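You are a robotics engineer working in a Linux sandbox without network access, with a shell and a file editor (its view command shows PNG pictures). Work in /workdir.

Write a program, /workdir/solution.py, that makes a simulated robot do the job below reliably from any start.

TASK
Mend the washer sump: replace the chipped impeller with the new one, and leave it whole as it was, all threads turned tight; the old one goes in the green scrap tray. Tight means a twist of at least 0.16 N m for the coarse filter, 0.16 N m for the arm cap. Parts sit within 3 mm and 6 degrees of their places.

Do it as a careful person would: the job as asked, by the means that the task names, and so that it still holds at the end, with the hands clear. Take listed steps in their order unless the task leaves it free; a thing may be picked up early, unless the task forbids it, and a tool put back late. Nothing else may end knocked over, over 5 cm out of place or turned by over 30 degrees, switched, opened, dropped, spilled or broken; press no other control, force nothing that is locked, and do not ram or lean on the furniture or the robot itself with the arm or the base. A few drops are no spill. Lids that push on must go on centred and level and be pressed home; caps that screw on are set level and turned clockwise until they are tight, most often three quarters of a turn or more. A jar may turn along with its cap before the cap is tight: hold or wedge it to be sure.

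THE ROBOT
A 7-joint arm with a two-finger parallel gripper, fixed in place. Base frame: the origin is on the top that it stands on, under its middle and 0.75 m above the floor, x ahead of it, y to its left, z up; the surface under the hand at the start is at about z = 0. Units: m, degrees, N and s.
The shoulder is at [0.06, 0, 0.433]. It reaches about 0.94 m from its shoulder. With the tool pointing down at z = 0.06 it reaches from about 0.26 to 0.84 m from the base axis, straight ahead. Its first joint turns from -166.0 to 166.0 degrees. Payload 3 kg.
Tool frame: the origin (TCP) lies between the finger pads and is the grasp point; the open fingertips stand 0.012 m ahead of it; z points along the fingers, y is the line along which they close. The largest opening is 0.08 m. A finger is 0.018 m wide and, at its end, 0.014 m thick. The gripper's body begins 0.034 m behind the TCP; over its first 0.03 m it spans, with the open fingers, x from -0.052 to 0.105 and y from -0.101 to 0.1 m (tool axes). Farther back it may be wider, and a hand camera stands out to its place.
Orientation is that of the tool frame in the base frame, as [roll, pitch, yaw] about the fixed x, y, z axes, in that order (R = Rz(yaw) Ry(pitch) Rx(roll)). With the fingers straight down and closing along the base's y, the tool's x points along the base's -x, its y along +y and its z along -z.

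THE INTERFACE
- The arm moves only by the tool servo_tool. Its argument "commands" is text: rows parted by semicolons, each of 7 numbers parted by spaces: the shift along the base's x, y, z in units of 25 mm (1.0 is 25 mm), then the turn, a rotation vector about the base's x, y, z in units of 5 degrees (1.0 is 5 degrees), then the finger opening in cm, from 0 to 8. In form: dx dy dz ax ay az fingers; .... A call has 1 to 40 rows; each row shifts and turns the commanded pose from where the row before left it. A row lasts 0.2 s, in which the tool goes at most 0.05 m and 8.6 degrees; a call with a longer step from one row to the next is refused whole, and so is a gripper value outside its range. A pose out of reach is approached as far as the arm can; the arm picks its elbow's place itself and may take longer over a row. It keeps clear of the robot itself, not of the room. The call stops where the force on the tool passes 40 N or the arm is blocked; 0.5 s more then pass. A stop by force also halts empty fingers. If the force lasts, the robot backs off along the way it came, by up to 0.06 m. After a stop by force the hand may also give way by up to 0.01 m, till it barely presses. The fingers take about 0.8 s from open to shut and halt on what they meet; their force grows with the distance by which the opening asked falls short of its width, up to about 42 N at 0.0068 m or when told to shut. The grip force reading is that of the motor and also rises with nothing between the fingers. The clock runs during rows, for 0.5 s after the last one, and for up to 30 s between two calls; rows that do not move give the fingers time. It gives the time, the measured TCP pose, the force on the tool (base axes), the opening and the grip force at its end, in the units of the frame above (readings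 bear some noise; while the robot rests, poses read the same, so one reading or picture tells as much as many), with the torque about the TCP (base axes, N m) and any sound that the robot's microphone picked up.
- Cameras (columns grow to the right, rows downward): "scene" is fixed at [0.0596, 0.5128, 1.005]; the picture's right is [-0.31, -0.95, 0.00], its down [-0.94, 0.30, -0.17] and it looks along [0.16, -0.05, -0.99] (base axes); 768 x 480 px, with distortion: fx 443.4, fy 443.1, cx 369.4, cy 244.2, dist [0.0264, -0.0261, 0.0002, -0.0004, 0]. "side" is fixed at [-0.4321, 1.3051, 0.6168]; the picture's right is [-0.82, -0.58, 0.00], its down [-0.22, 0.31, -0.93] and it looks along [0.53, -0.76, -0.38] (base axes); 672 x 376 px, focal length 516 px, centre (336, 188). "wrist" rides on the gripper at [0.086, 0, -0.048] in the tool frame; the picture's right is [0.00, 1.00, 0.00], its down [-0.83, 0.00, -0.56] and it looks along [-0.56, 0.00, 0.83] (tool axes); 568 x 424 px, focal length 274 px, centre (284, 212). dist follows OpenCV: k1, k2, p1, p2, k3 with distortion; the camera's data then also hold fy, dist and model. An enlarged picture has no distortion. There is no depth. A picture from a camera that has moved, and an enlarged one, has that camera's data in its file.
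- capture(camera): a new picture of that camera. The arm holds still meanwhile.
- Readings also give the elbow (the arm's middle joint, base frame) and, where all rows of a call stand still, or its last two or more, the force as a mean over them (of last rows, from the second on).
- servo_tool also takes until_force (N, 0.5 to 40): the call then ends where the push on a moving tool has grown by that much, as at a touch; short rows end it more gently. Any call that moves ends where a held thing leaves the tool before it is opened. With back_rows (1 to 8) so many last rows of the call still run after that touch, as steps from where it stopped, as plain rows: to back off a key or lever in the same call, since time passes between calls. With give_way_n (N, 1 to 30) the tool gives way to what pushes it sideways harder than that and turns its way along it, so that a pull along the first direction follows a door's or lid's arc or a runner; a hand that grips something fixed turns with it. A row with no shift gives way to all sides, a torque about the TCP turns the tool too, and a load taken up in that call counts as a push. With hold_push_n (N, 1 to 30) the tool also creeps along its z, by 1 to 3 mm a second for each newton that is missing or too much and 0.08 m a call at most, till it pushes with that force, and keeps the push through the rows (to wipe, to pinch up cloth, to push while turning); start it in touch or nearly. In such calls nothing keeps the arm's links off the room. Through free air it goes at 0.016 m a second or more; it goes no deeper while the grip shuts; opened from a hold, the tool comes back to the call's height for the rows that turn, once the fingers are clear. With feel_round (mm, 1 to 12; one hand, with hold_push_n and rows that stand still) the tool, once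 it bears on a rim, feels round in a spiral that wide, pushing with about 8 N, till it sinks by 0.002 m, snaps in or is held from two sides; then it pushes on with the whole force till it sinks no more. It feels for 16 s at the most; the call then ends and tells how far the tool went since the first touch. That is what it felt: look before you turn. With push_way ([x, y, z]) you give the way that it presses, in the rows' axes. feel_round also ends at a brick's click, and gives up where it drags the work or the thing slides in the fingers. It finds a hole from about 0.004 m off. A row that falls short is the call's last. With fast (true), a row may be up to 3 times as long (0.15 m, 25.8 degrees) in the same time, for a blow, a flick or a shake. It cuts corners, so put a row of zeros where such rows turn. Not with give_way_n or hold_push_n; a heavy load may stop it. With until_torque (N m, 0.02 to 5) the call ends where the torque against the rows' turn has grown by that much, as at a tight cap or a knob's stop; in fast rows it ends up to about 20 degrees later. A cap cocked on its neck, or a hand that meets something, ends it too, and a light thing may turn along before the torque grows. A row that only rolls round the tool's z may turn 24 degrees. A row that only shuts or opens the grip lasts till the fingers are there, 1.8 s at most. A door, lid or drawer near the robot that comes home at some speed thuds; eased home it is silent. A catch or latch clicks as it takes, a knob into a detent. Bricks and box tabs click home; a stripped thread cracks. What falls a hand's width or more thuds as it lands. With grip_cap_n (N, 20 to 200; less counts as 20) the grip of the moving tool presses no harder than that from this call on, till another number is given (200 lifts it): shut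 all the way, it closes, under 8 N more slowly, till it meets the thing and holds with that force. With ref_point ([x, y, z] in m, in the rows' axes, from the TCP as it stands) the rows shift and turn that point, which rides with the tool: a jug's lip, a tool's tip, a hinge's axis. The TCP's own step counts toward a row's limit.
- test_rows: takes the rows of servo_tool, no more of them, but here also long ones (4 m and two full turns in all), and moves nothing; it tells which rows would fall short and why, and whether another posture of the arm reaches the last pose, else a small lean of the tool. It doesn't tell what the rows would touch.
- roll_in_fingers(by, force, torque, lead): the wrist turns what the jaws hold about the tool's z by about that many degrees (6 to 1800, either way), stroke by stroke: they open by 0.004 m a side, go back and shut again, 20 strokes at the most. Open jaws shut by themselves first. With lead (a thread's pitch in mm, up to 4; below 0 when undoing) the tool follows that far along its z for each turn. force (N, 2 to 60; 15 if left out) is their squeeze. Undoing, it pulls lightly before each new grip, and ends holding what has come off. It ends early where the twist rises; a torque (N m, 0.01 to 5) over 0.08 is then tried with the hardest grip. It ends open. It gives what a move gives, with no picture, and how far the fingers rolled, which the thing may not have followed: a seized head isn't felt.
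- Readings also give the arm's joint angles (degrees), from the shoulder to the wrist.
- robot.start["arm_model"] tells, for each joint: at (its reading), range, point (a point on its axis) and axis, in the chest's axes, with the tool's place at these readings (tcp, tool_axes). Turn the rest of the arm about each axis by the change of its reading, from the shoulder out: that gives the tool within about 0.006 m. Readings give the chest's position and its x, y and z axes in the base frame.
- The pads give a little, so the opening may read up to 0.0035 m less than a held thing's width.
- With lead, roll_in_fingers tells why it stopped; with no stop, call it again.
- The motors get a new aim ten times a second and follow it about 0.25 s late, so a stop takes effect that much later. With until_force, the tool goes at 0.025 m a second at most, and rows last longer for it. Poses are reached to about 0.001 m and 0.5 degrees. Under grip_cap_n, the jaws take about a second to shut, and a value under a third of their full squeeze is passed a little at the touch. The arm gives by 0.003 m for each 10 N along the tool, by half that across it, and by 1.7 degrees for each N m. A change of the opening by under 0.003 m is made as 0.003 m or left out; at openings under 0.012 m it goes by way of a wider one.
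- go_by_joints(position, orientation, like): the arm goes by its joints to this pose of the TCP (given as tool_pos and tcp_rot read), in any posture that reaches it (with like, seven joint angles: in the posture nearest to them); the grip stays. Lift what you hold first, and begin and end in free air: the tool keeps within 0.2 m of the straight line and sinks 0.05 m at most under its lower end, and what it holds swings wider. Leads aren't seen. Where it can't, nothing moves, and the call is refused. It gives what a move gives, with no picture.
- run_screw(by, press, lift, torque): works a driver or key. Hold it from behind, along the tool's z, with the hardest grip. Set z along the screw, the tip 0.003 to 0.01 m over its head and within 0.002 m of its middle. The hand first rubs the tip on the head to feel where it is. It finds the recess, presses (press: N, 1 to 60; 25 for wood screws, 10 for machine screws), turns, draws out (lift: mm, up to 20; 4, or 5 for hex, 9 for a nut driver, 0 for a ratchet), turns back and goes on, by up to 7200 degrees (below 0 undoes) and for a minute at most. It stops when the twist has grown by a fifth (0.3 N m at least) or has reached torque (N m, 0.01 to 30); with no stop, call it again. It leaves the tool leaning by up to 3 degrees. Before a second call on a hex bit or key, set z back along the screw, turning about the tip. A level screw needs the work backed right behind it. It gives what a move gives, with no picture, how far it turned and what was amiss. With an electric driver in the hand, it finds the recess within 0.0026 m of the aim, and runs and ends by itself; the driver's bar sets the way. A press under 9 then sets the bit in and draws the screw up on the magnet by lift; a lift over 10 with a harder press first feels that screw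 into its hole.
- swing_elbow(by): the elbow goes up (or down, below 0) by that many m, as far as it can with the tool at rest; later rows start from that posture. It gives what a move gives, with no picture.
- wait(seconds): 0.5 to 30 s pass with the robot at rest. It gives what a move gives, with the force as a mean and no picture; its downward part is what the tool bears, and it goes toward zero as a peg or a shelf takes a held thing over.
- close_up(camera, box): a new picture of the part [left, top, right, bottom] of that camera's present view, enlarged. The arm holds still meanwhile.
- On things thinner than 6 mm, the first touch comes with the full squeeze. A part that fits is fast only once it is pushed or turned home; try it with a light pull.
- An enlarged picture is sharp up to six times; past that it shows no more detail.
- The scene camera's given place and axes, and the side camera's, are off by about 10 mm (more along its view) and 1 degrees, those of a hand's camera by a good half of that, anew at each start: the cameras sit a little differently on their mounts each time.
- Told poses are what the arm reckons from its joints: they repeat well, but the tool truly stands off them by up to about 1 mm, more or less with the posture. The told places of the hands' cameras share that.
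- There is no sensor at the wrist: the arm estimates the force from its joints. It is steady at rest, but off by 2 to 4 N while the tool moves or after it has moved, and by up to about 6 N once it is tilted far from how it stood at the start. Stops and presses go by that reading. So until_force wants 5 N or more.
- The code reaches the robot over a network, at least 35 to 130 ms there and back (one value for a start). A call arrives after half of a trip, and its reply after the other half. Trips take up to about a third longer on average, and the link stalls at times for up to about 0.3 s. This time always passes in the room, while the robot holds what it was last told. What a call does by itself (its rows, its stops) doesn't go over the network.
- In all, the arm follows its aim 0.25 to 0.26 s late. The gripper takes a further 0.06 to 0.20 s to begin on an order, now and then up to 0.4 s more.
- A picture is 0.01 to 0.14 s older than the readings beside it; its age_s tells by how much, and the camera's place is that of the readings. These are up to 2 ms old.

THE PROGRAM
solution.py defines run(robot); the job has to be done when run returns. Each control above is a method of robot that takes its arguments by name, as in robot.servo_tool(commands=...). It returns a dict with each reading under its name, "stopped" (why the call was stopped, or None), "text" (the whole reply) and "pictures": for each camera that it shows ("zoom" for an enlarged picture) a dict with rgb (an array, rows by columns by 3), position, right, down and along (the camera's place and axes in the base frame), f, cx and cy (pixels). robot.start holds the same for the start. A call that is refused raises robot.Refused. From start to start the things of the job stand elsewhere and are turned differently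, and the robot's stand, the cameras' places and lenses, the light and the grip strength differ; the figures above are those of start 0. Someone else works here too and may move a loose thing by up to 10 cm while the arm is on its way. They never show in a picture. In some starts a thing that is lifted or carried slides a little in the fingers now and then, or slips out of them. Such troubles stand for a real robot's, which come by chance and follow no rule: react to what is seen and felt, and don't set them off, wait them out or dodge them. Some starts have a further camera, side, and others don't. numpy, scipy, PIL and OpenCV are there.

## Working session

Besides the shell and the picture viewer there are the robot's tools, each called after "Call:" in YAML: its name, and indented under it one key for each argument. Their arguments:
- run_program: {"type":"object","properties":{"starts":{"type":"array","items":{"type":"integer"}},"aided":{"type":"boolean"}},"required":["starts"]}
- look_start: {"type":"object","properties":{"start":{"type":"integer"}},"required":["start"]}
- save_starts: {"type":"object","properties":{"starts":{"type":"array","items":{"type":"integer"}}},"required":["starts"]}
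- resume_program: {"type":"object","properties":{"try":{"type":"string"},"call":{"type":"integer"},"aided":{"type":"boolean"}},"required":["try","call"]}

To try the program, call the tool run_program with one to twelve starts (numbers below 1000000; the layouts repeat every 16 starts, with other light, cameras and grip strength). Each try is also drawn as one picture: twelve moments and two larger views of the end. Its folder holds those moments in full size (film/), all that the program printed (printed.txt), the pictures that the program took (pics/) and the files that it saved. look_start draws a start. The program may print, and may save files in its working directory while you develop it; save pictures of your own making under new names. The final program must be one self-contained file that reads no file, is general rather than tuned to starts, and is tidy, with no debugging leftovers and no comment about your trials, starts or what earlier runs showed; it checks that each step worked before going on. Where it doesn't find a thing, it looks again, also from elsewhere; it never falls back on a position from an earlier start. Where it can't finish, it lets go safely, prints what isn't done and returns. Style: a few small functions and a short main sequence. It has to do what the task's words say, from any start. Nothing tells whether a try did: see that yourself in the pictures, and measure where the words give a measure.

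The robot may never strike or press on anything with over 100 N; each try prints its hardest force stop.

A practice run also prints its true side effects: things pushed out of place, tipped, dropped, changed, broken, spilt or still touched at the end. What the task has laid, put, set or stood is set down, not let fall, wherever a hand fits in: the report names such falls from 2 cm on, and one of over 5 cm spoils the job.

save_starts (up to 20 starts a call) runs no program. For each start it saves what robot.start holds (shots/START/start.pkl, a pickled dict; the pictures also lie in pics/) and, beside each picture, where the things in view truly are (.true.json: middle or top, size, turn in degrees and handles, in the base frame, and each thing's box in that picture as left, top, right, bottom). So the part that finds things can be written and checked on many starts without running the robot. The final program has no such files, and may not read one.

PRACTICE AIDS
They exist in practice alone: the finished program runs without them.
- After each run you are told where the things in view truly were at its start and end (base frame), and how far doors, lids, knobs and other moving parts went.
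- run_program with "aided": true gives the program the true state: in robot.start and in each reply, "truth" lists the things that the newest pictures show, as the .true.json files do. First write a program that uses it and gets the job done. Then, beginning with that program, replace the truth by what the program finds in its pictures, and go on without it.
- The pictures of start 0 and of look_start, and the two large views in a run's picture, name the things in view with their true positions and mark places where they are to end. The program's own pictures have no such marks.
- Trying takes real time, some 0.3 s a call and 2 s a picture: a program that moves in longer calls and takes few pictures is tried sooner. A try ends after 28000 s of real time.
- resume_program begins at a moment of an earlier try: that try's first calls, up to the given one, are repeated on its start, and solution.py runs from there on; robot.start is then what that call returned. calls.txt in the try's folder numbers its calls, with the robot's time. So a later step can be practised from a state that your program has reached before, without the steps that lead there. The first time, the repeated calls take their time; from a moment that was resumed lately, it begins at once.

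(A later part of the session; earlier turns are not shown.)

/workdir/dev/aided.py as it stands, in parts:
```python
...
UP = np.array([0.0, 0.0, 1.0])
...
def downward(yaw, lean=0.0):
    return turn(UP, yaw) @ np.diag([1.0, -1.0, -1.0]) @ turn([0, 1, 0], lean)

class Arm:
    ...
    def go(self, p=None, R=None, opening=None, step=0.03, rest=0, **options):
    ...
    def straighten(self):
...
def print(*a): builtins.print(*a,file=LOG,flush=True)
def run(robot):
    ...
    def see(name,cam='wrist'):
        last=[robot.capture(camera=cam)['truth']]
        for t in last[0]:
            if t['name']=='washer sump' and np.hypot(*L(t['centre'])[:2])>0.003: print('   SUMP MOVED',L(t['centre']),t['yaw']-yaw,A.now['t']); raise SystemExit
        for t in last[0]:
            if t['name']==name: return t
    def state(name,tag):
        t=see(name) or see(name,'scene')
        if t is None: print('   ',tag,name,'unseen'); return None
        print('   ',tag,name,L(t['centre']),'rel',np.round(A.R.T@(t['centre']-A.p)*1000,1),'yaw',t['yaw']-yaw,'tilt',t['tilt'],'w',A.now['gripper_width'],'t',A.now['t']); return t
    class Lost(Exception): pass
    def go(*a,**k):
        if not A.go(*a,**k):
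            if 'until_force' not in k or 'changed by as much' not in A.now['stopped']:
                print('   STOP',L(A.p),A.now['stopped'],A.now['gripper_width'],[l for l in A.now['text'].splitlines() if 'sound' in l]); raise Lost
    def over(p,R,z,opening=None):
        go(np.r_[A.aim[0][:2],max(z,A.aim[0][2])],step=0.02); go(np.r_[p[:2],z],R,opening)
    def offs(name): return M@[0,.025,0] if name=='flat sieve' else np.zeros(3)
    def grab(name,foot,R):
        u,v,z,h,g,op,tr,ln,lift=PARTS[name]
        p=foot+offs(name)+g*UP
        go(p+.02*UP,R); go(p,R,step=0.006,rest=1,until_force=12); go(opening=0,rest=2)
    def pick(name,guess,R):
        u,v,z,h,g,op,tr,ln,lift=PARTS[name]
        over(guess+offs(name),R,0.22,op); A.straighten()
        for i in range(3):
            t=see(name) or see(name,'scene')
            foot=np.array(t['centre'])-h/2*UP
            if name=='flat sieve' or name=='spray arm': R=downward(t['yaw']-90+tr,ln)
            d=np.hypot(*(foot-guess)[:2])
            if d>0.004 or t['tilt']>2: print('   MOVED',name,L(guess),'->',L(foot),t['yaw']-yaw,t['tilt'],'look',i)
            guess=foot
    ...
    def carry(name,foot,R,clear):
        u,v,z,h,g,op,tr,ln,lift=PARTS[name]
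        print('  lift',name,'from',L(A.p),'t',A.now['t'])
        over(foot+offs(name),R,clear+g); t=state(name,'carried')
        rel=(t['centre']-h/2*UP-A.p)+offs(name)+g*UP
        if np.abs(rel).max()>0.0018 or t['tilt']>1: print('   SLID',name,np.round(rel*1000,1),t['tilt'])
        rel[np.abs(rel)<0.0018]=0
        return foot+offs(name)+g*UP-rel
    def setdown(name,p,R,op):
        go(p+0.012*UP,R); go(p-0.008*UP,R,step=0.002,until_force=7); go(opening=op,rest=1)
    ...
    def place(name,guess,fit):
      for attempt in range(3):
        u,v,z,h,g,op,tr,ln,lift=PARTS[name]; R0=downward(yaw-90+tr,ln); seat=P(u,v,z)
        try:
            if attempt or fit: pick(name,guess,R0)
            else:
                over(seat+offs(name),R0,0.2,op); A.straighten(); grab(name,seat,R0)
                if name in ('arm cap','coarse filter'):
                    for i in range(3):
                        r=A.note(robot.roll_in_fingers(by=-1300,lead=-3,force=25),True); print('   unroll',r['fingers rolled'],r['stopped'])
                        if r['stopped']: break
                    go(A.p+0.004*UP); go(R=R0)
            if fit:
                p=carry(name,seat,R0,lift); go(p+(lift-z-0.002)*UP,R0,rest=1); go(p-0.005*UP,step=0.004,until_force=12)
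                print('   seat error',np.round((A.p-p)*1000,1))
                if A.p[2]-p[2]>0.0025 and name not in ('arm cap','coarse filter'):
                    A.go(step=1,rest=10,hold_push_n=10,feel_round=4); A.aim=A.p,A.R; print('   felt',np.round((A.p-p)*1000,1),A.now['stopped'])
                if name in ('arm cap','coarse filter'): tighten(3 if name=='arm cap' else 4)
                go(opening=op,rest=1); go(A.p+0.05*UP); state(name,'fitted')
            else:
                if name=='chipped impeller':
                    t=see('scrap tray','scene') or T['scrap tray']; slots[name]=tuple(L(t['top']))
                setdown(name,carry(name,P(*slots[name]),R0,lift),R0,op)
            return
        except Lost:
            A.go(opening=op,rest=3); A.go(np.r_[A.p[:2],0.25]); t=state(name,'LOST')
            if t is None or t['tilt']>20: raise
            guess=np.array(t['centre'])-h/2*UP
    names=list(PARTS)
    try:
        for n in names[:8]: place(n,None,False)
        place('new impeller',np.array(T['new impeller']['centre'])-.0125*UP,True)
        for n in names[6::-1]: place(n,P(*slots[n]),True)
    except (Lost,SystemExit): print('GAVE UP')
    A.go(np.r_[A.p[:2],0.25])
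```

View /workdir/pics/m.png

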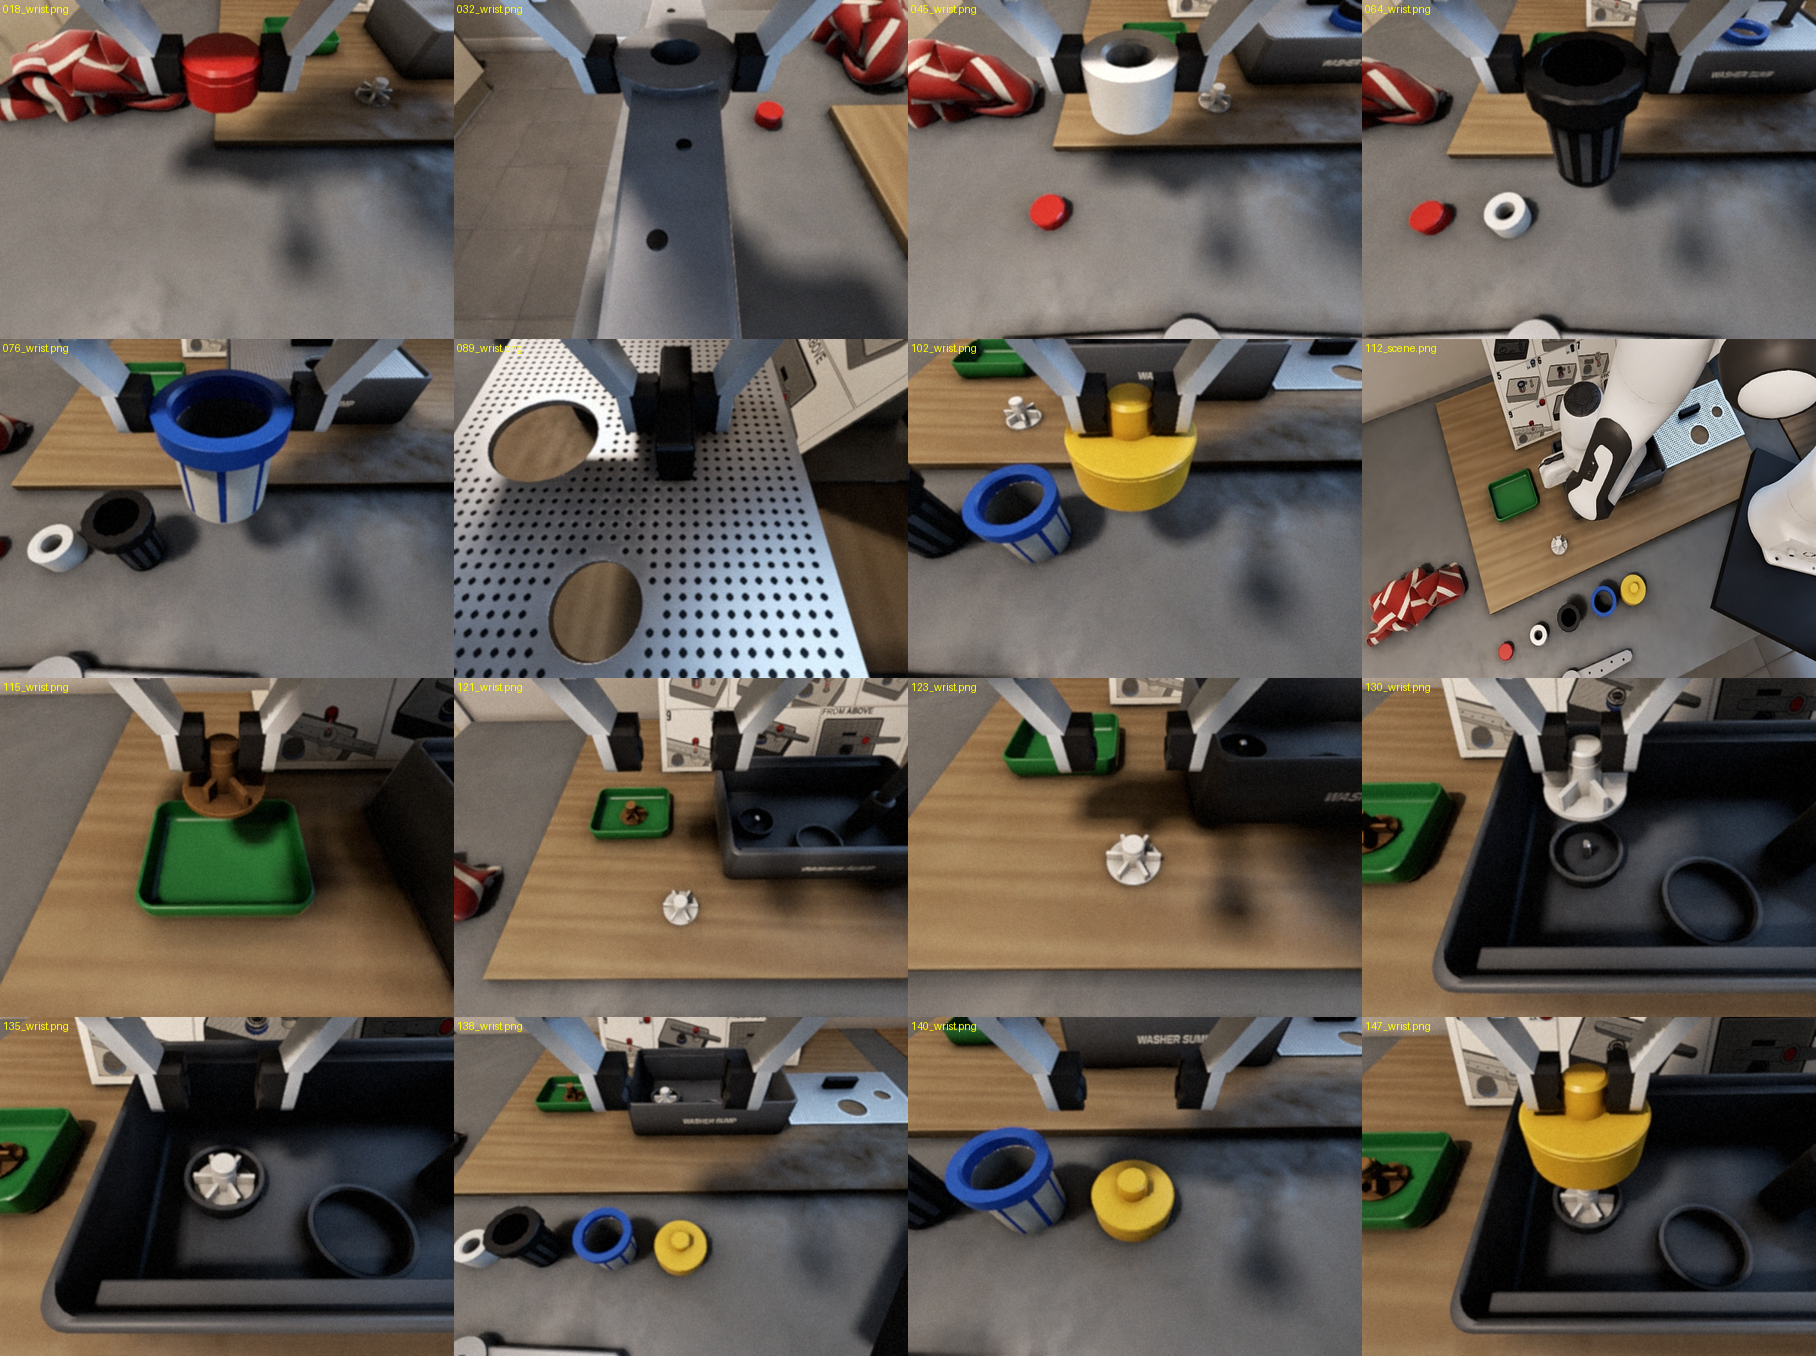

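View /workdir/pics/m2.png

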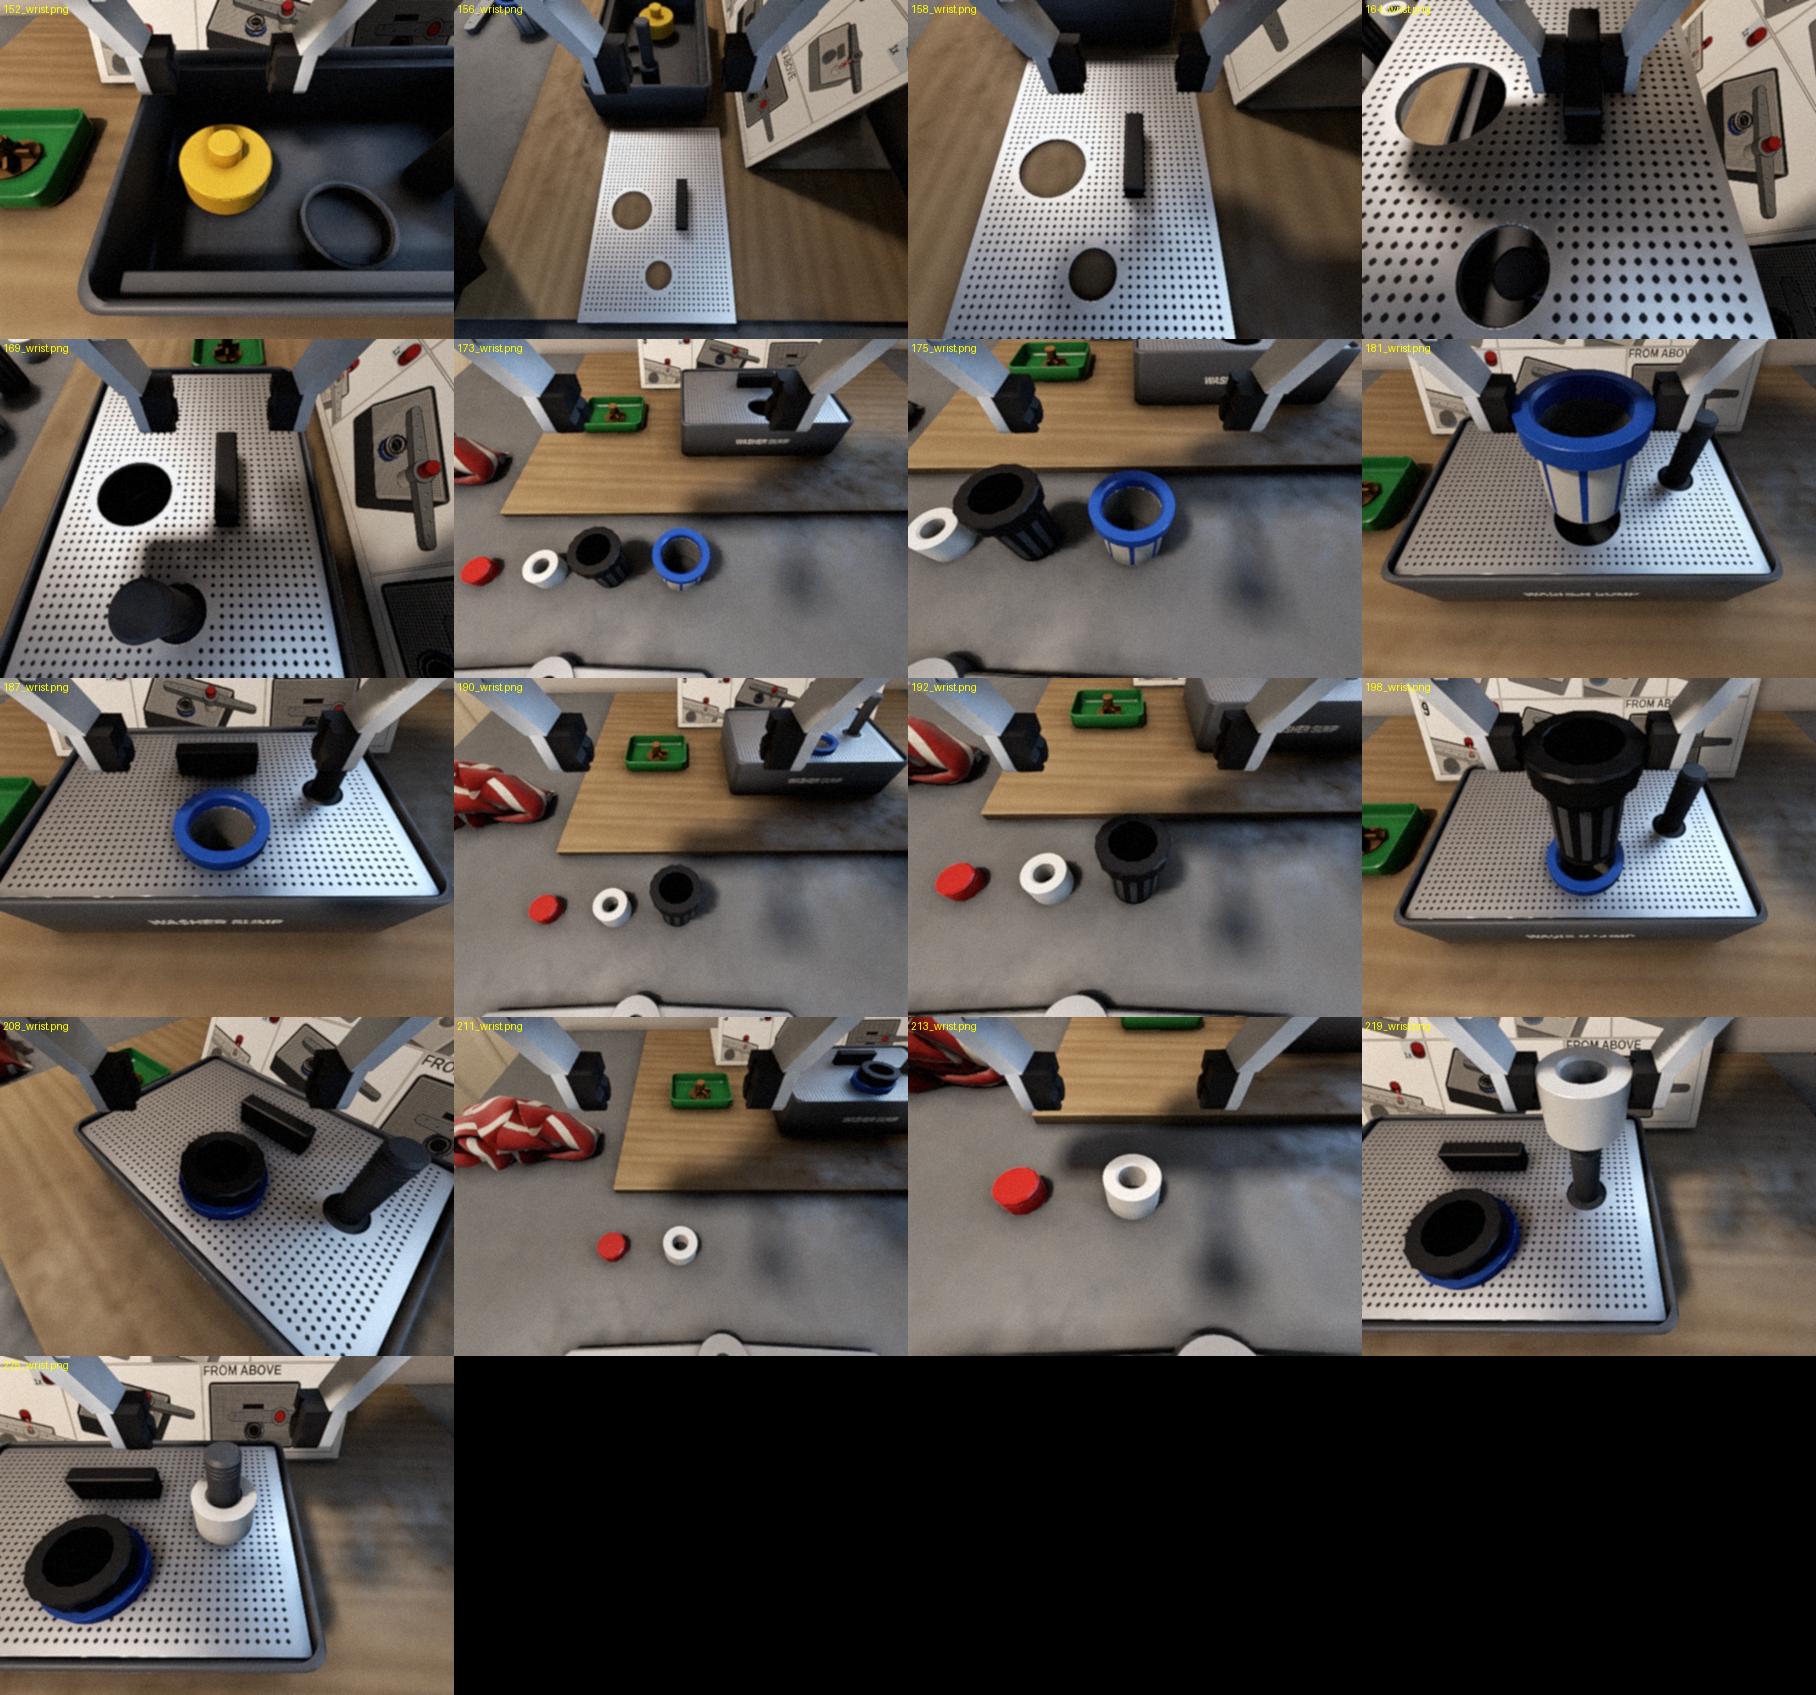

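```bash
cd /workdir && for r in runs/0{02,03,04,05,06,07,08,09,10,11,12,13,14,15}*; do echo $r $(ls $r/pics/*.png | xargs -n1 basename | sed 's/.png//' | grep -v ^000 | tr '\n' ' '); done; python - <<'E'
from PIL import Image
a=Image.open('/workdir/runs/017_start3/pics/158_wrist.png').rotate(180).resize((1136,848),Image.LANCZOS)
a.save('/workdir/pics/v.png')
E
```

```text
runs/002_start4 001_zoom 003_wrist 005_wrist 006_zoom 007_zoom 008_zoom 009_zoom 012_wrist 013_zoom 015_wrist 016_zoom
runs/003_start4 002_zoom 003_zoom 005_zoom 010_wrist 029_wrist
runs/004_start4 011_wrist 014_wrist
runs/005_start4 017_wrist
runs/006_start4 021_zoom 022_zoom 024_wrist 028_zoom 032_wrist 035_wrist 039_wrist 040_side 041_scene
runs/007_start4 040_wrist 048_zoom 054_zoom 057_wrist 061_wrist 069_zoom 072_zoom 075_wrist 078_wrist
runs/008_start4 081_wrist 082_zoom 090_zoom 094_zoom 096_wrist 099_wrist 107_zoom 111_wrist 112_zoom 113_zoom 115_wrist
runs/009_start4 117_zoom 119_wrist 120_zoom 124_wrist 130_wrist 132_wrist 134_wrist 135_zoom 136_zoom
runs/010_start4 139_wrist 149_wrist 151_zoom 159_zoom 163_zoom 165_zoom
runs/011_start4 168_wrist 176_zoom 177_zoom 185_zoom 189_zoom 193_zoom 197_zoom 201_wrist 203_wrist
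runs/012_start4 234_wrist 236_wrist
runs/013_start4 249_wrist 264_wrist 268_wrist 280_wrist 293_wrist
runs/014_start4 296_wrist 300_wrist 303_wrist 306_wrist 309_wrist 312_wrist 315_wrist 318_wrist 321_wrist
runs/015_start4 299_wrist 310_wrist 323_wrist 336_wrist 339_wrist 341_wrist 345_wrist 348_wrist 351_wrist 354_wrist 358_wrist 361_wrist 364_wrist 367_wrist
```

View /workdir/pics/v.png

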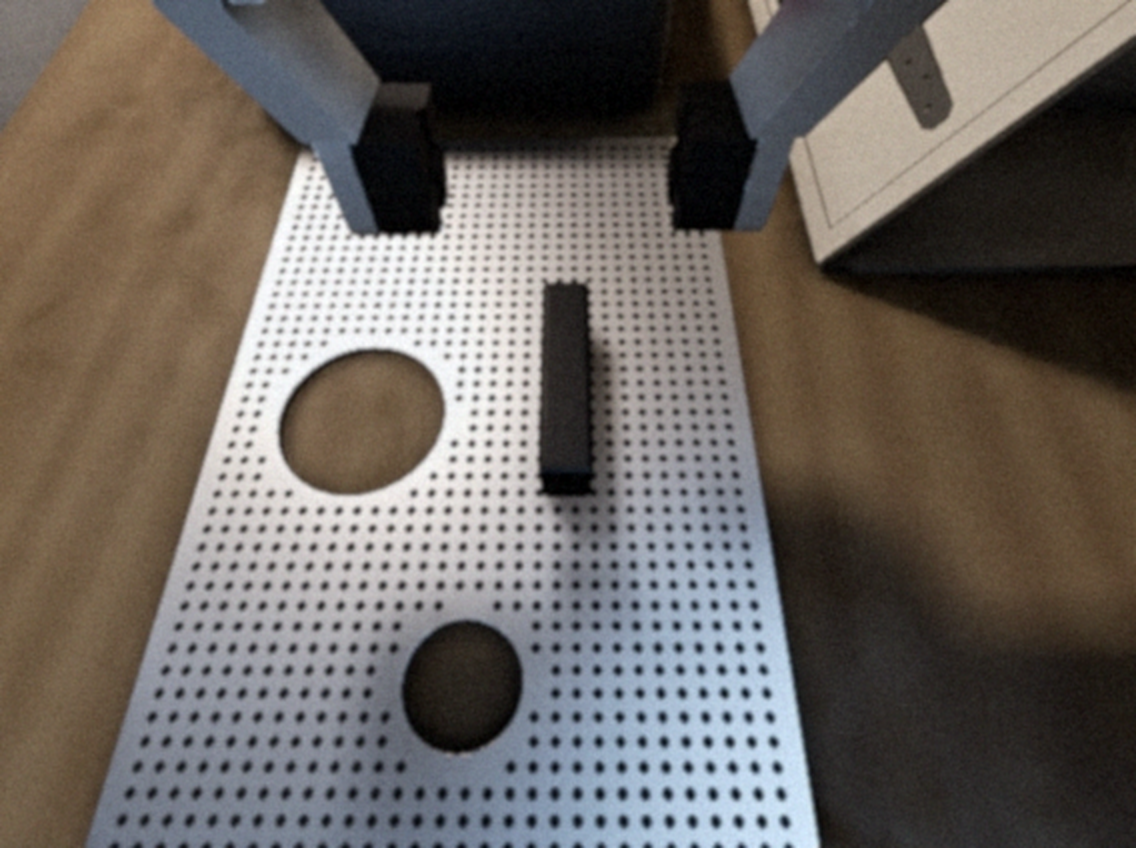

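```bash
cd /workdir && python - <<'E'
s=open('dev/aided.py').read()
s=s.replace("    class Lost(Exception): pass\n",'''    class Lost(Exception): pass
    import pickle
    DATA=[]
    def snap(tag,at=None,half=0.04):
        if at is None: r=robot.capture(camera='wrist'); pic=r['pictures']['wrist']
        else:
            R=A.R; cc=A.p+R@[0.086,0,-0.048]; d=np.array(at)-cc; z=d@(R@[-0.5616,0,0.8273]); x=284+274*(d@R[:,1])/z; y=212+274*(d@(R@[-0.8273,0,-0.5616]))/z
            h=min(211,max(36,274*half/z)); w=h*568/424; x=np.clip(x,w,568-w); y=np.clip(y,h,424-h)
            r=robot.close_up(camera='wrist',box=[int(x-w),int(y-h),int(x+w),int(y+h)]); pic=r['pictures']['zoom']
        e={k:v for k,v in pic.items() if k!='rgb'}; e['png']=cv2.imencode('.png',pic['rgb'])[1]
        e.update(tag=tag,zoom=at is not None,tool_pos=r.get('tool_pos',A.now['tool_pos']),tcp_rot=r.get('tcp_rot',A.now['tcp_rot']),width=A.now['gripper_width'],truth=r.get('truth'),joints=A.now['joint angles'])
        DATA.append(e); pickle.dump(DATA,open('data.pkl','wb'))
    def survey(tag,views,zooms=()):
        go(np.r_[A.aim[0][:2],max(.22,A.aim[0][2])],step=0.02)
        for u,v,z,tr,ln in views:
            go(P(u,v,z),downward(yaw-90+tr,ln),0.08,rest=2); snap(tag)
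            for zp in zooms: snap(tag,P(*zp[:3]),zp[3])
    def round_part(name,foot,h):
        for tr in (-50,0,50):
            go(foot+(h+0.06)*UP,downward(yaw-90+tr+(90 if name in('flat sieve','spray arm') else 0)),0.08,rest=2); snap('parked '+name); snap('parked '+name,foot+h/2*UP,0.04)
''')
s=s.replace("over(foot+offs(name),R,clear+g); t=state(name,'carried')","over(foot+offs(name),R,clear+g); t=state(name,'carried'); snap('held '+name)")
s=s.replace("""                setdown(name,carry(name,P(*slots[name]),R0,lift),R0,op)
""","""                setdown(name,carry(name,P(*slots[name]),R0,lift),R0,op)
                go(A.p+0.06*UP); round_part(name,P(*slots[name]),h)
                survey('without '+name,[(0,-.03,.2,-70,0),(0,-.03,.2,0,0),(0,-.03,.2,70,0)],[(-.072,0,.03,.04),(.004,-.036,.03,.04),(.076,0,.09,.055)] if name=='chipped impeller' else [(.076,0,.09,.055)] if name in ('arm cap','bearing ring') else [])
""")
s=s.replace("""    try:
        for n in names[:8]""","""    try:
        over(P(0,-.02,0),downward(yaw-90),.3); A.straighten()
        survey('whole',[(0,-.02,.3,0,0),(0,-.02,.2,0,0),(0,-.02,.2,-90,0),(0,-.02,.2,-45,0),(0,-.02,.2,45,0),(0,-.02,.2,90,0),(0,-.02,.2,0,0),(0,.04,.2,0,-20),(0,-.08,.2,0,20),(0,-.02,.2,0,0)])
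        for n in names[:8]""")
s=s.replace("        place('new impeller',np","        ni=np.array(T['new impeller']['centre'])-.0125*UP; over(ni,downward(yaw-90),.22); round_part('new impeller',ni,.05)\n        place('new impeller',np")
s=s.replace("""go(opening=op,rest=1); go(A.p+0.05*UP); state(name,'fitted')""","""go(opening=op,rest=1); go(A.p+0.05*UP); state(name,'fitted'); snap('fitted '+name)""")
s=s.replace("raise SystemExit","pass")
open('solution.py','w').write(s); open('dev/collect.py','w').write(s)
E
```

```text
(no output)
```

Call:
run_program:
  starts: [3]
  aided: true

```text
start 3: the program ran to its end; ended at 930 s after 457 calls; force stops 0; side effects: none; picture: runs/018_start3/film.png
truly, at the start (base frame, m): new impeller middle [0.514, 0.228, 0.025], turned 162.0 degrees; flat sieve middle [0.472, 0.019, 0.08], turned -135.0 degrees; fine filter middle [0.443, 0.042, 0.053], turned -135.0 degrees; bearing ring middle [0.418, -0.035, 0.085], turned -135.0 degrees; spray arm middle [0.418, -0.035, 0.107], turned -135.0 degrees; coarse filter middle [0.443, 0.042, 0.06], turned -135.0 degrees; arm cap middle [0.418, -0.035, 0.125], turned -135.0 degrees; scrap tray top [0.666, 0.178, 0.016], turned -135.0 degrees; washer sump middle [0.472, 0.019, 0.07], turned -135.0 degrees; leaflet middle [0.632, -0.141, 0.145], turned -135.0 degrees; dishwasher sump board middle [0.521, -0.031, 0.006], turned -135.0 degrees; green scrap tray middle [0.666, 0.178, 0.023], turned -135.0 degrees
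truly, at the end (base frame, m): new impeller middle [0.521, 0.069, 0.033], turned 162.0 degrees; flat sieve middle [0.471, 0.019, 0.08], turned -135.0 degrees; fine filter middle [0.442, 0.042, 0.053], turned -136.0 degrees; bearing ring middle [0.416, -0.035, 0.085], turned -133.0 degrees; spray arm middle [0.416, -0.035, 0.107], turned -135.0 degrees; coarse filter middle [0.442, 0.042, 0.06], turned 47.0 degrees; arm cap middle [0.416, -0.035, 0.125], turned -62.0 degrees; chipped impeller middle [0.666, 0.178, 0.029], turned -135.0 degrees; scrap tray top [0.666, 0.178, 0.016], turned -135.0 degrees; washer sump middle [0.47, 0.019, 0.07], turned -135.0 degrees; dishwasher sump board middle [0.521, -0.031, 0.006], turned -135.0 degrees; leaflet middle [0.632, -0.141, 0.145], turned -135.0 degrees; green scrap tray middle [0.666, 0.178, 0.023], turned -135.0 degrees
```

```bash
cd /workdir; tail -32 runs/018_start3/log.txt; ls -la runs/018_start3/; python - <<'E'
import pickle
D=pickle.load(open('/workdir/runs/018_start3/data.pkl','rb'))
print(len(D)); print([(i,d['tag'],int(d['zoom'])) for i,d in enumerate(D)])
print({k:v for k,v in D[1].items() if k not in ('png',)})
E
```

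```text
    fitted pump cover [-0.0716 -0.0004  0.046 ] rel [ 1.2  0.5 69.5] yaw 0.0 tilt 0 w 0.0398 t 633.1
  lift flat sieve from [0.2643 0.0453 0.0341] t 644.3
    carried flat sieve [-0.0002  0.0004  0.147 ] rel [-2.2 25.2 10.2] yaw 0.0 tilt 0 w 0.0137 t 649.1
   seat error [-0.4 -1.4  1.2]
    fitted flat sieve [-0.0002  0.0004  0.08  ] rel [-9.6 25.4 59.4] yaw 0.0 tilt 0 w 0.0398 t 657.0
  lift fine filter from [-0.1257 -0.2708  0.0611] t 667.2
    carried fine filter [ 0.0033 -0.0357  0.129 ] rel [-0.8  0.8 31.7] yaw 0.0 tilt 0 w 0.0568 t 671.4
   seat error [ 0.5  1.  -0.2]
    fitted fine filter [ 0.0033 -0.0357  0.053 ] rel [-0.7  0.8 81.5] yaw 0.0 tilt 0 w 0.0798 t 679.6
  lift coarse filter from [-0.2082 -0.2697  0.0719] t 690.1
    carried coarse filter [ 0.0054 -0.0378  0.135 ] rel [ 0.9 -0.4 36.8] yaw 181.0 tilt 0 w 0.051 t 694.8
   seat error [-0.2 -0.6  4.1]
   roll 335.0 the twist at the wrist rose to the torque asked for
   twist [-0.13, -0.02, -0.11] stopped in row 3: the torque grew by the amount asked; the commanded pose is now the measured one
    fitted coarse filter [ 0.0047 -0.0371  0.06  ] rel [-1.2 -0.8 84.9] yaw 182.0 tilt 0 w 0.0748 t 742.2
  lift bearing ring from [-0.2833 -0.2705  0.0236] t 753.5
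    carried bearing ring [0.0762 0.0004 0.148 ] rel [ 0.3 -0.2 11. ] yaw 2.0 tilt 0 w 0.037 t 759.9
   seat error [-1.5  0.  -0.6]
    fitted bearing ring [ 0.0769 -0.0018  0.085 ] rel [ 1.9 -0.6 61. ] yaw 2.0 tilt 0 w 0.0602 t 768.0
   straightened [18.7, 25.9, 36.2, 124.2, -25.0, 37.3, 27.6] [54.4, 20.6, 1.1, 125.5, -0.4, 34.0, 10.8]
  lift spray arm from [-0.2447 -0.3798  0.0152] t 782.4
    carried spray arm [ 0.0754 -0.0004  0.143 ] rel [-0.5  0.2  6.7] yaw 0.0 tilt 0 w 0.0473 t 789.2
   seat error [-0.8  0.3 27.6]
   felt [-1.8  0.4  0.2] stopped in row 11: it sank and bears again, or is held from two sides; the commanded pose is now the measured one
    fitted spray arm [ 0.0769 -0.0018  0.107 ] rel [ 0.1 -0.2 56.1] yaw 0.0 tilt 0 w 0.0703 t 798.5
  lift arm cap from [-0.3654 -0.27    0.0135] t 810.8
    carried arm cap [ 0.0762 -0.0011  0.145 ] rel [ 0.9 -0.1  4.2] yaw 182.0 tilt 0 w 0.0311 t 818.0
   seat error [-0.1 -0.6  9.6]
   roll 1010.0 None
   roll 184.0 the twist at the wrist rose to the torque asked for
   twist [-0.15, 0.11, -0.33] stopped in row 3: the torque grew by the amount asked; the commanded pose is now the measured one
    fitted arm cap [ 0.0776 -0.0011  0.125 ] rel [ 0.7 -0.6 57.1] yaw 73.0 tilt 0 w 0.0498 t 928.4
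total 49940
drwxr-xr-x  4 agent agent     4096 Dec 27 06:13 .
drwxr-xr-x 27 agent agent     4096 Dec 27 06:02 ..
-rw-r--r--  1 agent agent     9939 Jan  1  1970 calls.txt
-rw-r--r--  1 agent agent 49343079 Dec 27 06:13 data.pkl
drwxr-xr-x  2 agent agent     4096 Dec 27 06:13 film
-rw-r--r--  1 agent agent  1728603 Jan  1  1970 film.png
-rw-r--r--  1 agent agent     4521 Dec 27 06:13 log.txt
drwxr-xr-x  2 agent agent    16384 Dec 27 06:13 pics
-rw-r--r--  1 agent agent        0 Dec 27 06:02 printed.txt
-rw-r--r--  1 agent agent    11608 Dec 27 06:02 solution.py
127
[(0, 'whole', 0), (1, 'whole', 0), (2, 'whole', 0), (3, 'whole', 0), (4, 'whole', 0), (5, 'whole', 0), (6, 'whole', 0), (7, 'whole', 0), (8, 'whole', 0), (9, 'whole', 0), (10, 'held arm cap', 0), (11, 'parked arm cap', 0), (12, 'parked arm cap', 1), (13, 'parked arm cap', 0), (14, 'parked arm cap', 1), (15, 'parked arm cap', 0), (16, 'parked arm cap', 1), (17, 'without arm cap', 0), (18, 'without arm cap', 1), (19, 'without arm cap', 0), (20, 'without arm cap', 1), (21, 'without arm cap', 0), (22, 'without arm cap', 1), (23, 'held spray arm', 0), (24, 'parked spray arm', 0), (25, 'parked spray arm', 1), (26, 'parked spray arm', 0), (27, 'parked spray arm', 1), (28, 'parked spray arm', 0), (29, 'parked spray arm', 1), (30, 'without spray arm', 0), (31, 'without spray arm', 0), (32, 'without spray arm', 0), (33, 'held bearing ring', 0), (34, 'parked bearing ring', 0), (35, 'parked bearing ring', 1), (36, 'parked bearing ring', 0), (37, 'parked bearing ring', 1), (38, 'parked bearing ring', 0), (39, 'parked bearing ring', 1), (40, 'without bearing ring', 0), (41, 'without bearing ring', 1), (42, 'without bearing ring', 0), (43, 'without bearing ring', 1), (44, 'without bearing ring', 0), (45, 'without bearing ring',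 1), (46, 'held coarse filter', 0), (47, 'parked coarse filter', 0), (48, 'parked coarse filter', 1), (49, 'parked coarse filter', 0), (50, 'parked coarse filter', 1), (51, 'parked coarse filter', 0), (52, 'parked coarse filter', 1), (53, 'without coarse filter', 0), (54, 'without coarse filter', 0), (55, 'without coarse filter', 0), (56, 'held fine filter', 0), (57, 'parked fine filter', 0), (58, 'parked fine filter', 1), (59, 'parked fine filter', 0), (60, 'parked fine filter', 1), (61, 'parked fine filter', 0), (62, 'parked fine filter', 1), (63, 'without fine filter', 0), (64, 'without fine filter', 0), (65, 'without fine filter', 0), (66, 'held flat sieve', 0), (67, 'parked flat sieve', 0), (68, 'parked flat sieve', 1), (69, 'parked flat sieve', 0), (70, 'parked flat sieve', 1), (71, 'parked flat sieve', 0), (72, 'parked flat sieve', 1), (73, 'without flat sieve', 0), (74, 'without flat sieve', 0), (75, 'without flat sieve', 0), (76, 'held pump cover', 0), (77, 'parked pump cover', 0), (78, 'parked pump cover', 1), (79, 'parked pump cover', 0), (80, 'parked pump cover', 1), (81, 'parked pump cover', 0), (82, 'parked pump cover', 1), (83, 'without pump cover', 0), (84, 'without pump cover', 0), (85, 'without pump cover', 0), (86, 'held chipped impeller', 0), (87, 'parked chipped impeller', 0), (88, 'parked chipped impeller', 1), (89, 'parked chipped impeller', 0), (90, 'parked chipped impeller', 1), (91, 'parked chipped impeller', 0), (92, 'parked chipped impeller', 1), (93, 'without chipped impeller', 0), (94, 'without chipped impeller', 1), (95, 'without chipped impeller', 1), (96, 'without chipped impeller', 1), (97, 'without chipped impeller', 0), (98, 'without chipped impeller', 1), (99, 'without chipped impeller', 1), (100, 'without chipped impeller', 1), (101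, 'without chipped impeller', 0), (102, 'without chipped impeller', 1), (103, 'without chipped impeller', 1), (104, 'without chipped impeller', 1), (105, 'parked new impeller', 0), (106, 'parked new impeller', 1), (107, 'parked new impeller', 0), (108, 'parked new impeller', 1), (109, 'parked new impeller', 0), (110, 'parked new impeller', 1), (111, 'held new impeller', 0), (112, 'fitted new impeller', 0), (113, 'held pump cover', 0), (114, 'fitted pump cover', 0), (115, 'held flat sieve', 0), (116, 'fitted flat sieve', 0), (117, 'held fine filter', 0), (118, 'fitted fine filter', 0), (119, 'held coarse filter', 0), (120, 'fitted coarse filter', 0), (121, 'held bearing ring', 0), (122, 'fitted bearing ring', 0), (123, 'held spray arm', 0), (124, 'fitted spray arm', 0), (125, 'held arm cap', 0), (126, 'fitted arm cap', 0)]
{'position': array([0.3967, 0.0941, 0.2485]), 'right': array([ 0.7074,  0.7068, -0.0027]), 'down': array([ 0.5855, -0.5839,  0.5623]), 'along': array([ 0.3959, -0.3994, -0.8268]), 'f': 273.9, 'cx': 284.0, 'cy': 212.0, 'age_s': 0.093, 'tag': 'whole', 'zoom': False, 'tool_pos': [0.457, 0.0335, 0.2003], 'tcp_rot': [-179.9, 0.0, 134.9], 'width': 0.0801, 'truth': [{'name': 'new impeller', 'centre': [0.514, 0.228, 0.025], 'size': [0.04, 0.04, 0.025], 'yaw': 162.0, 'tilt': 0, 'foot_top_z': [0.012, 0.037]}, {'name': 'flat sieve', 'centre': [0.472, 0.019, 0.08], 'size': [0.237, 0.158, 0.024], 'yaw': -135.0, 'tilt': 0, 'foot_top_z': [0.068, 0.092]}, {'name': 'fine filter', 'centre': [0.443, 0.042, 0.053], 'size': [0.058, 0.058, 0.058], 'yaw': -135.0, 'tilt': 0, 'foot_top_z': [0.024, 0.082]}, {'name': 'bearing ring', 'centre': [0.418, -0.035, 0.085], 'size': [0.038, 0.038, 0.026], 'yaw': -135.0, 'tilt': 0, 'foot_top_z': [0.072, 0.098]}, {'name': 'spray arm', 'centre':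 [0.418, -0.035, 0.107], 'size': [0.296, 0.048, 0.017], 'yaw': -135.0, 'tilt': 0, 'foot_top_z': [0.098, 0.115]}, {'name': 'coarse filter', 'centre': [0.443, 0.042, 0.06], 'size': [0.052, 0.052, 0.071], 'yaw': -135.0, 'tilt': 0, 'foot_top_z': [0.024, 0.095]}, {'name': 'arm cap', 'centre': [0.418, -0.035, 0.125], 'size': [0.032, 0.032, 0.018], 'yaw': -135.0, 'tilt': 0, 'foot_top_z': [0.116, 0.134]}, {'name': 'scrap tray', 'top': [0.666, 0.178, 0.016], 'size': [0.104, 0.084], 'yaw': -135.0}, {'name': 'washer sump', 'centre': [0.472, 0.019, 0.07], 'size': [0.25, 0.17, 0.116], 'yaw': -135.0, 'tilt': 0, 'foot_top_z': [0.012, 0.128]}, {'name': 'dishwasher sump board', 'centre': [0.521, -0.031, 0.006], 'size': [0.76, 0.52, 0.012], 'yaw': -135.0, 'tilt': 0, 'foot_top_z': [0.0, 0.012]}, {'name': 'leaflet', 'centre': [0.632, -0.141, 0.145], 'size': [0.42, 0.193, 0.265], 'yaw': -135.0, 'tilt': 0, 'foot_top_z': [0.012, 0.277]}, {'name': 'green scrap tray', 'centre': [0.666, 0.178, 0.023], 'size': [0.11, 0.09, 0.022], 'yaw': -135.0, 'tilt': 0, 'foot_top_z': [0.012, 0.034]}], 'joints': [-5.2, 4.2, 9.5, 156.4, -2.4, 19.5, 51.7]}
```

```bash
cd /workdir
cat > dev/data.py <<'E'
import pickle,cv2,numpy as np
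from scipy.spatial.transform import Rotation as Rot
def load(path):
    D=pickle.load(open(path,'rb'))
    for d in D:
        d['rgb']=cv2.imdecode(d['png'],1); d['p']=np.array(d['tool_pos']); d['R']=Rot.from_euler('xyz',d['tcp_rot'],degrees=True).as_matrix()
        d['T']={t['name']:t for t in d.get('truth') or []}
    return D
def sheet(ims,cols,name='v',sc=1.0,gamma=1.0,flip=True):
    out=[]
    for im in ims:
        if flip: im=im[::-1,::-1]
        im=cv2.resize(np.ascontiguousarray(im),(int(568*sc),int(424*sc)),interpolation=cv2.INTER_AREA if im.shape[1]>568*sc else cv2.INTER_CUBIC)
        out.append((255*(im/255)**gamma).astype('u1'))
    while len(out)%cols: out.append(out[0]*0)
    cv2.imwrite(f'/workdir/pics/{name}.png',np.vstack([np.hstack(out[i:i+cols]) for i in range(0,len(out),cols)])[...,::-1])
E
cd dev && python - <<'E'
from data import *
D=load('../runs/018_start3/data.pkl')
sheet([D[i]['rgb'] for i in (14,27,37,50,60,70,80,90,108,98,99,100)],3,gamma=0.7)
print([(D[i]['rgb'].shape,D[i]['f'],D[i]['cx'],D[i]['cy']) for i in (14,27)], D[14]['along'],D[13]['along'])
E
```

```text
[((424, 568, 3), 773.9, 285.4, 186.6), ((424, 568, 3), 769.0, 284.0, 182.5)] [ 0.3953 -0.396  -0.8288] [ 0.3953 -0.396  -0.8288]
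```

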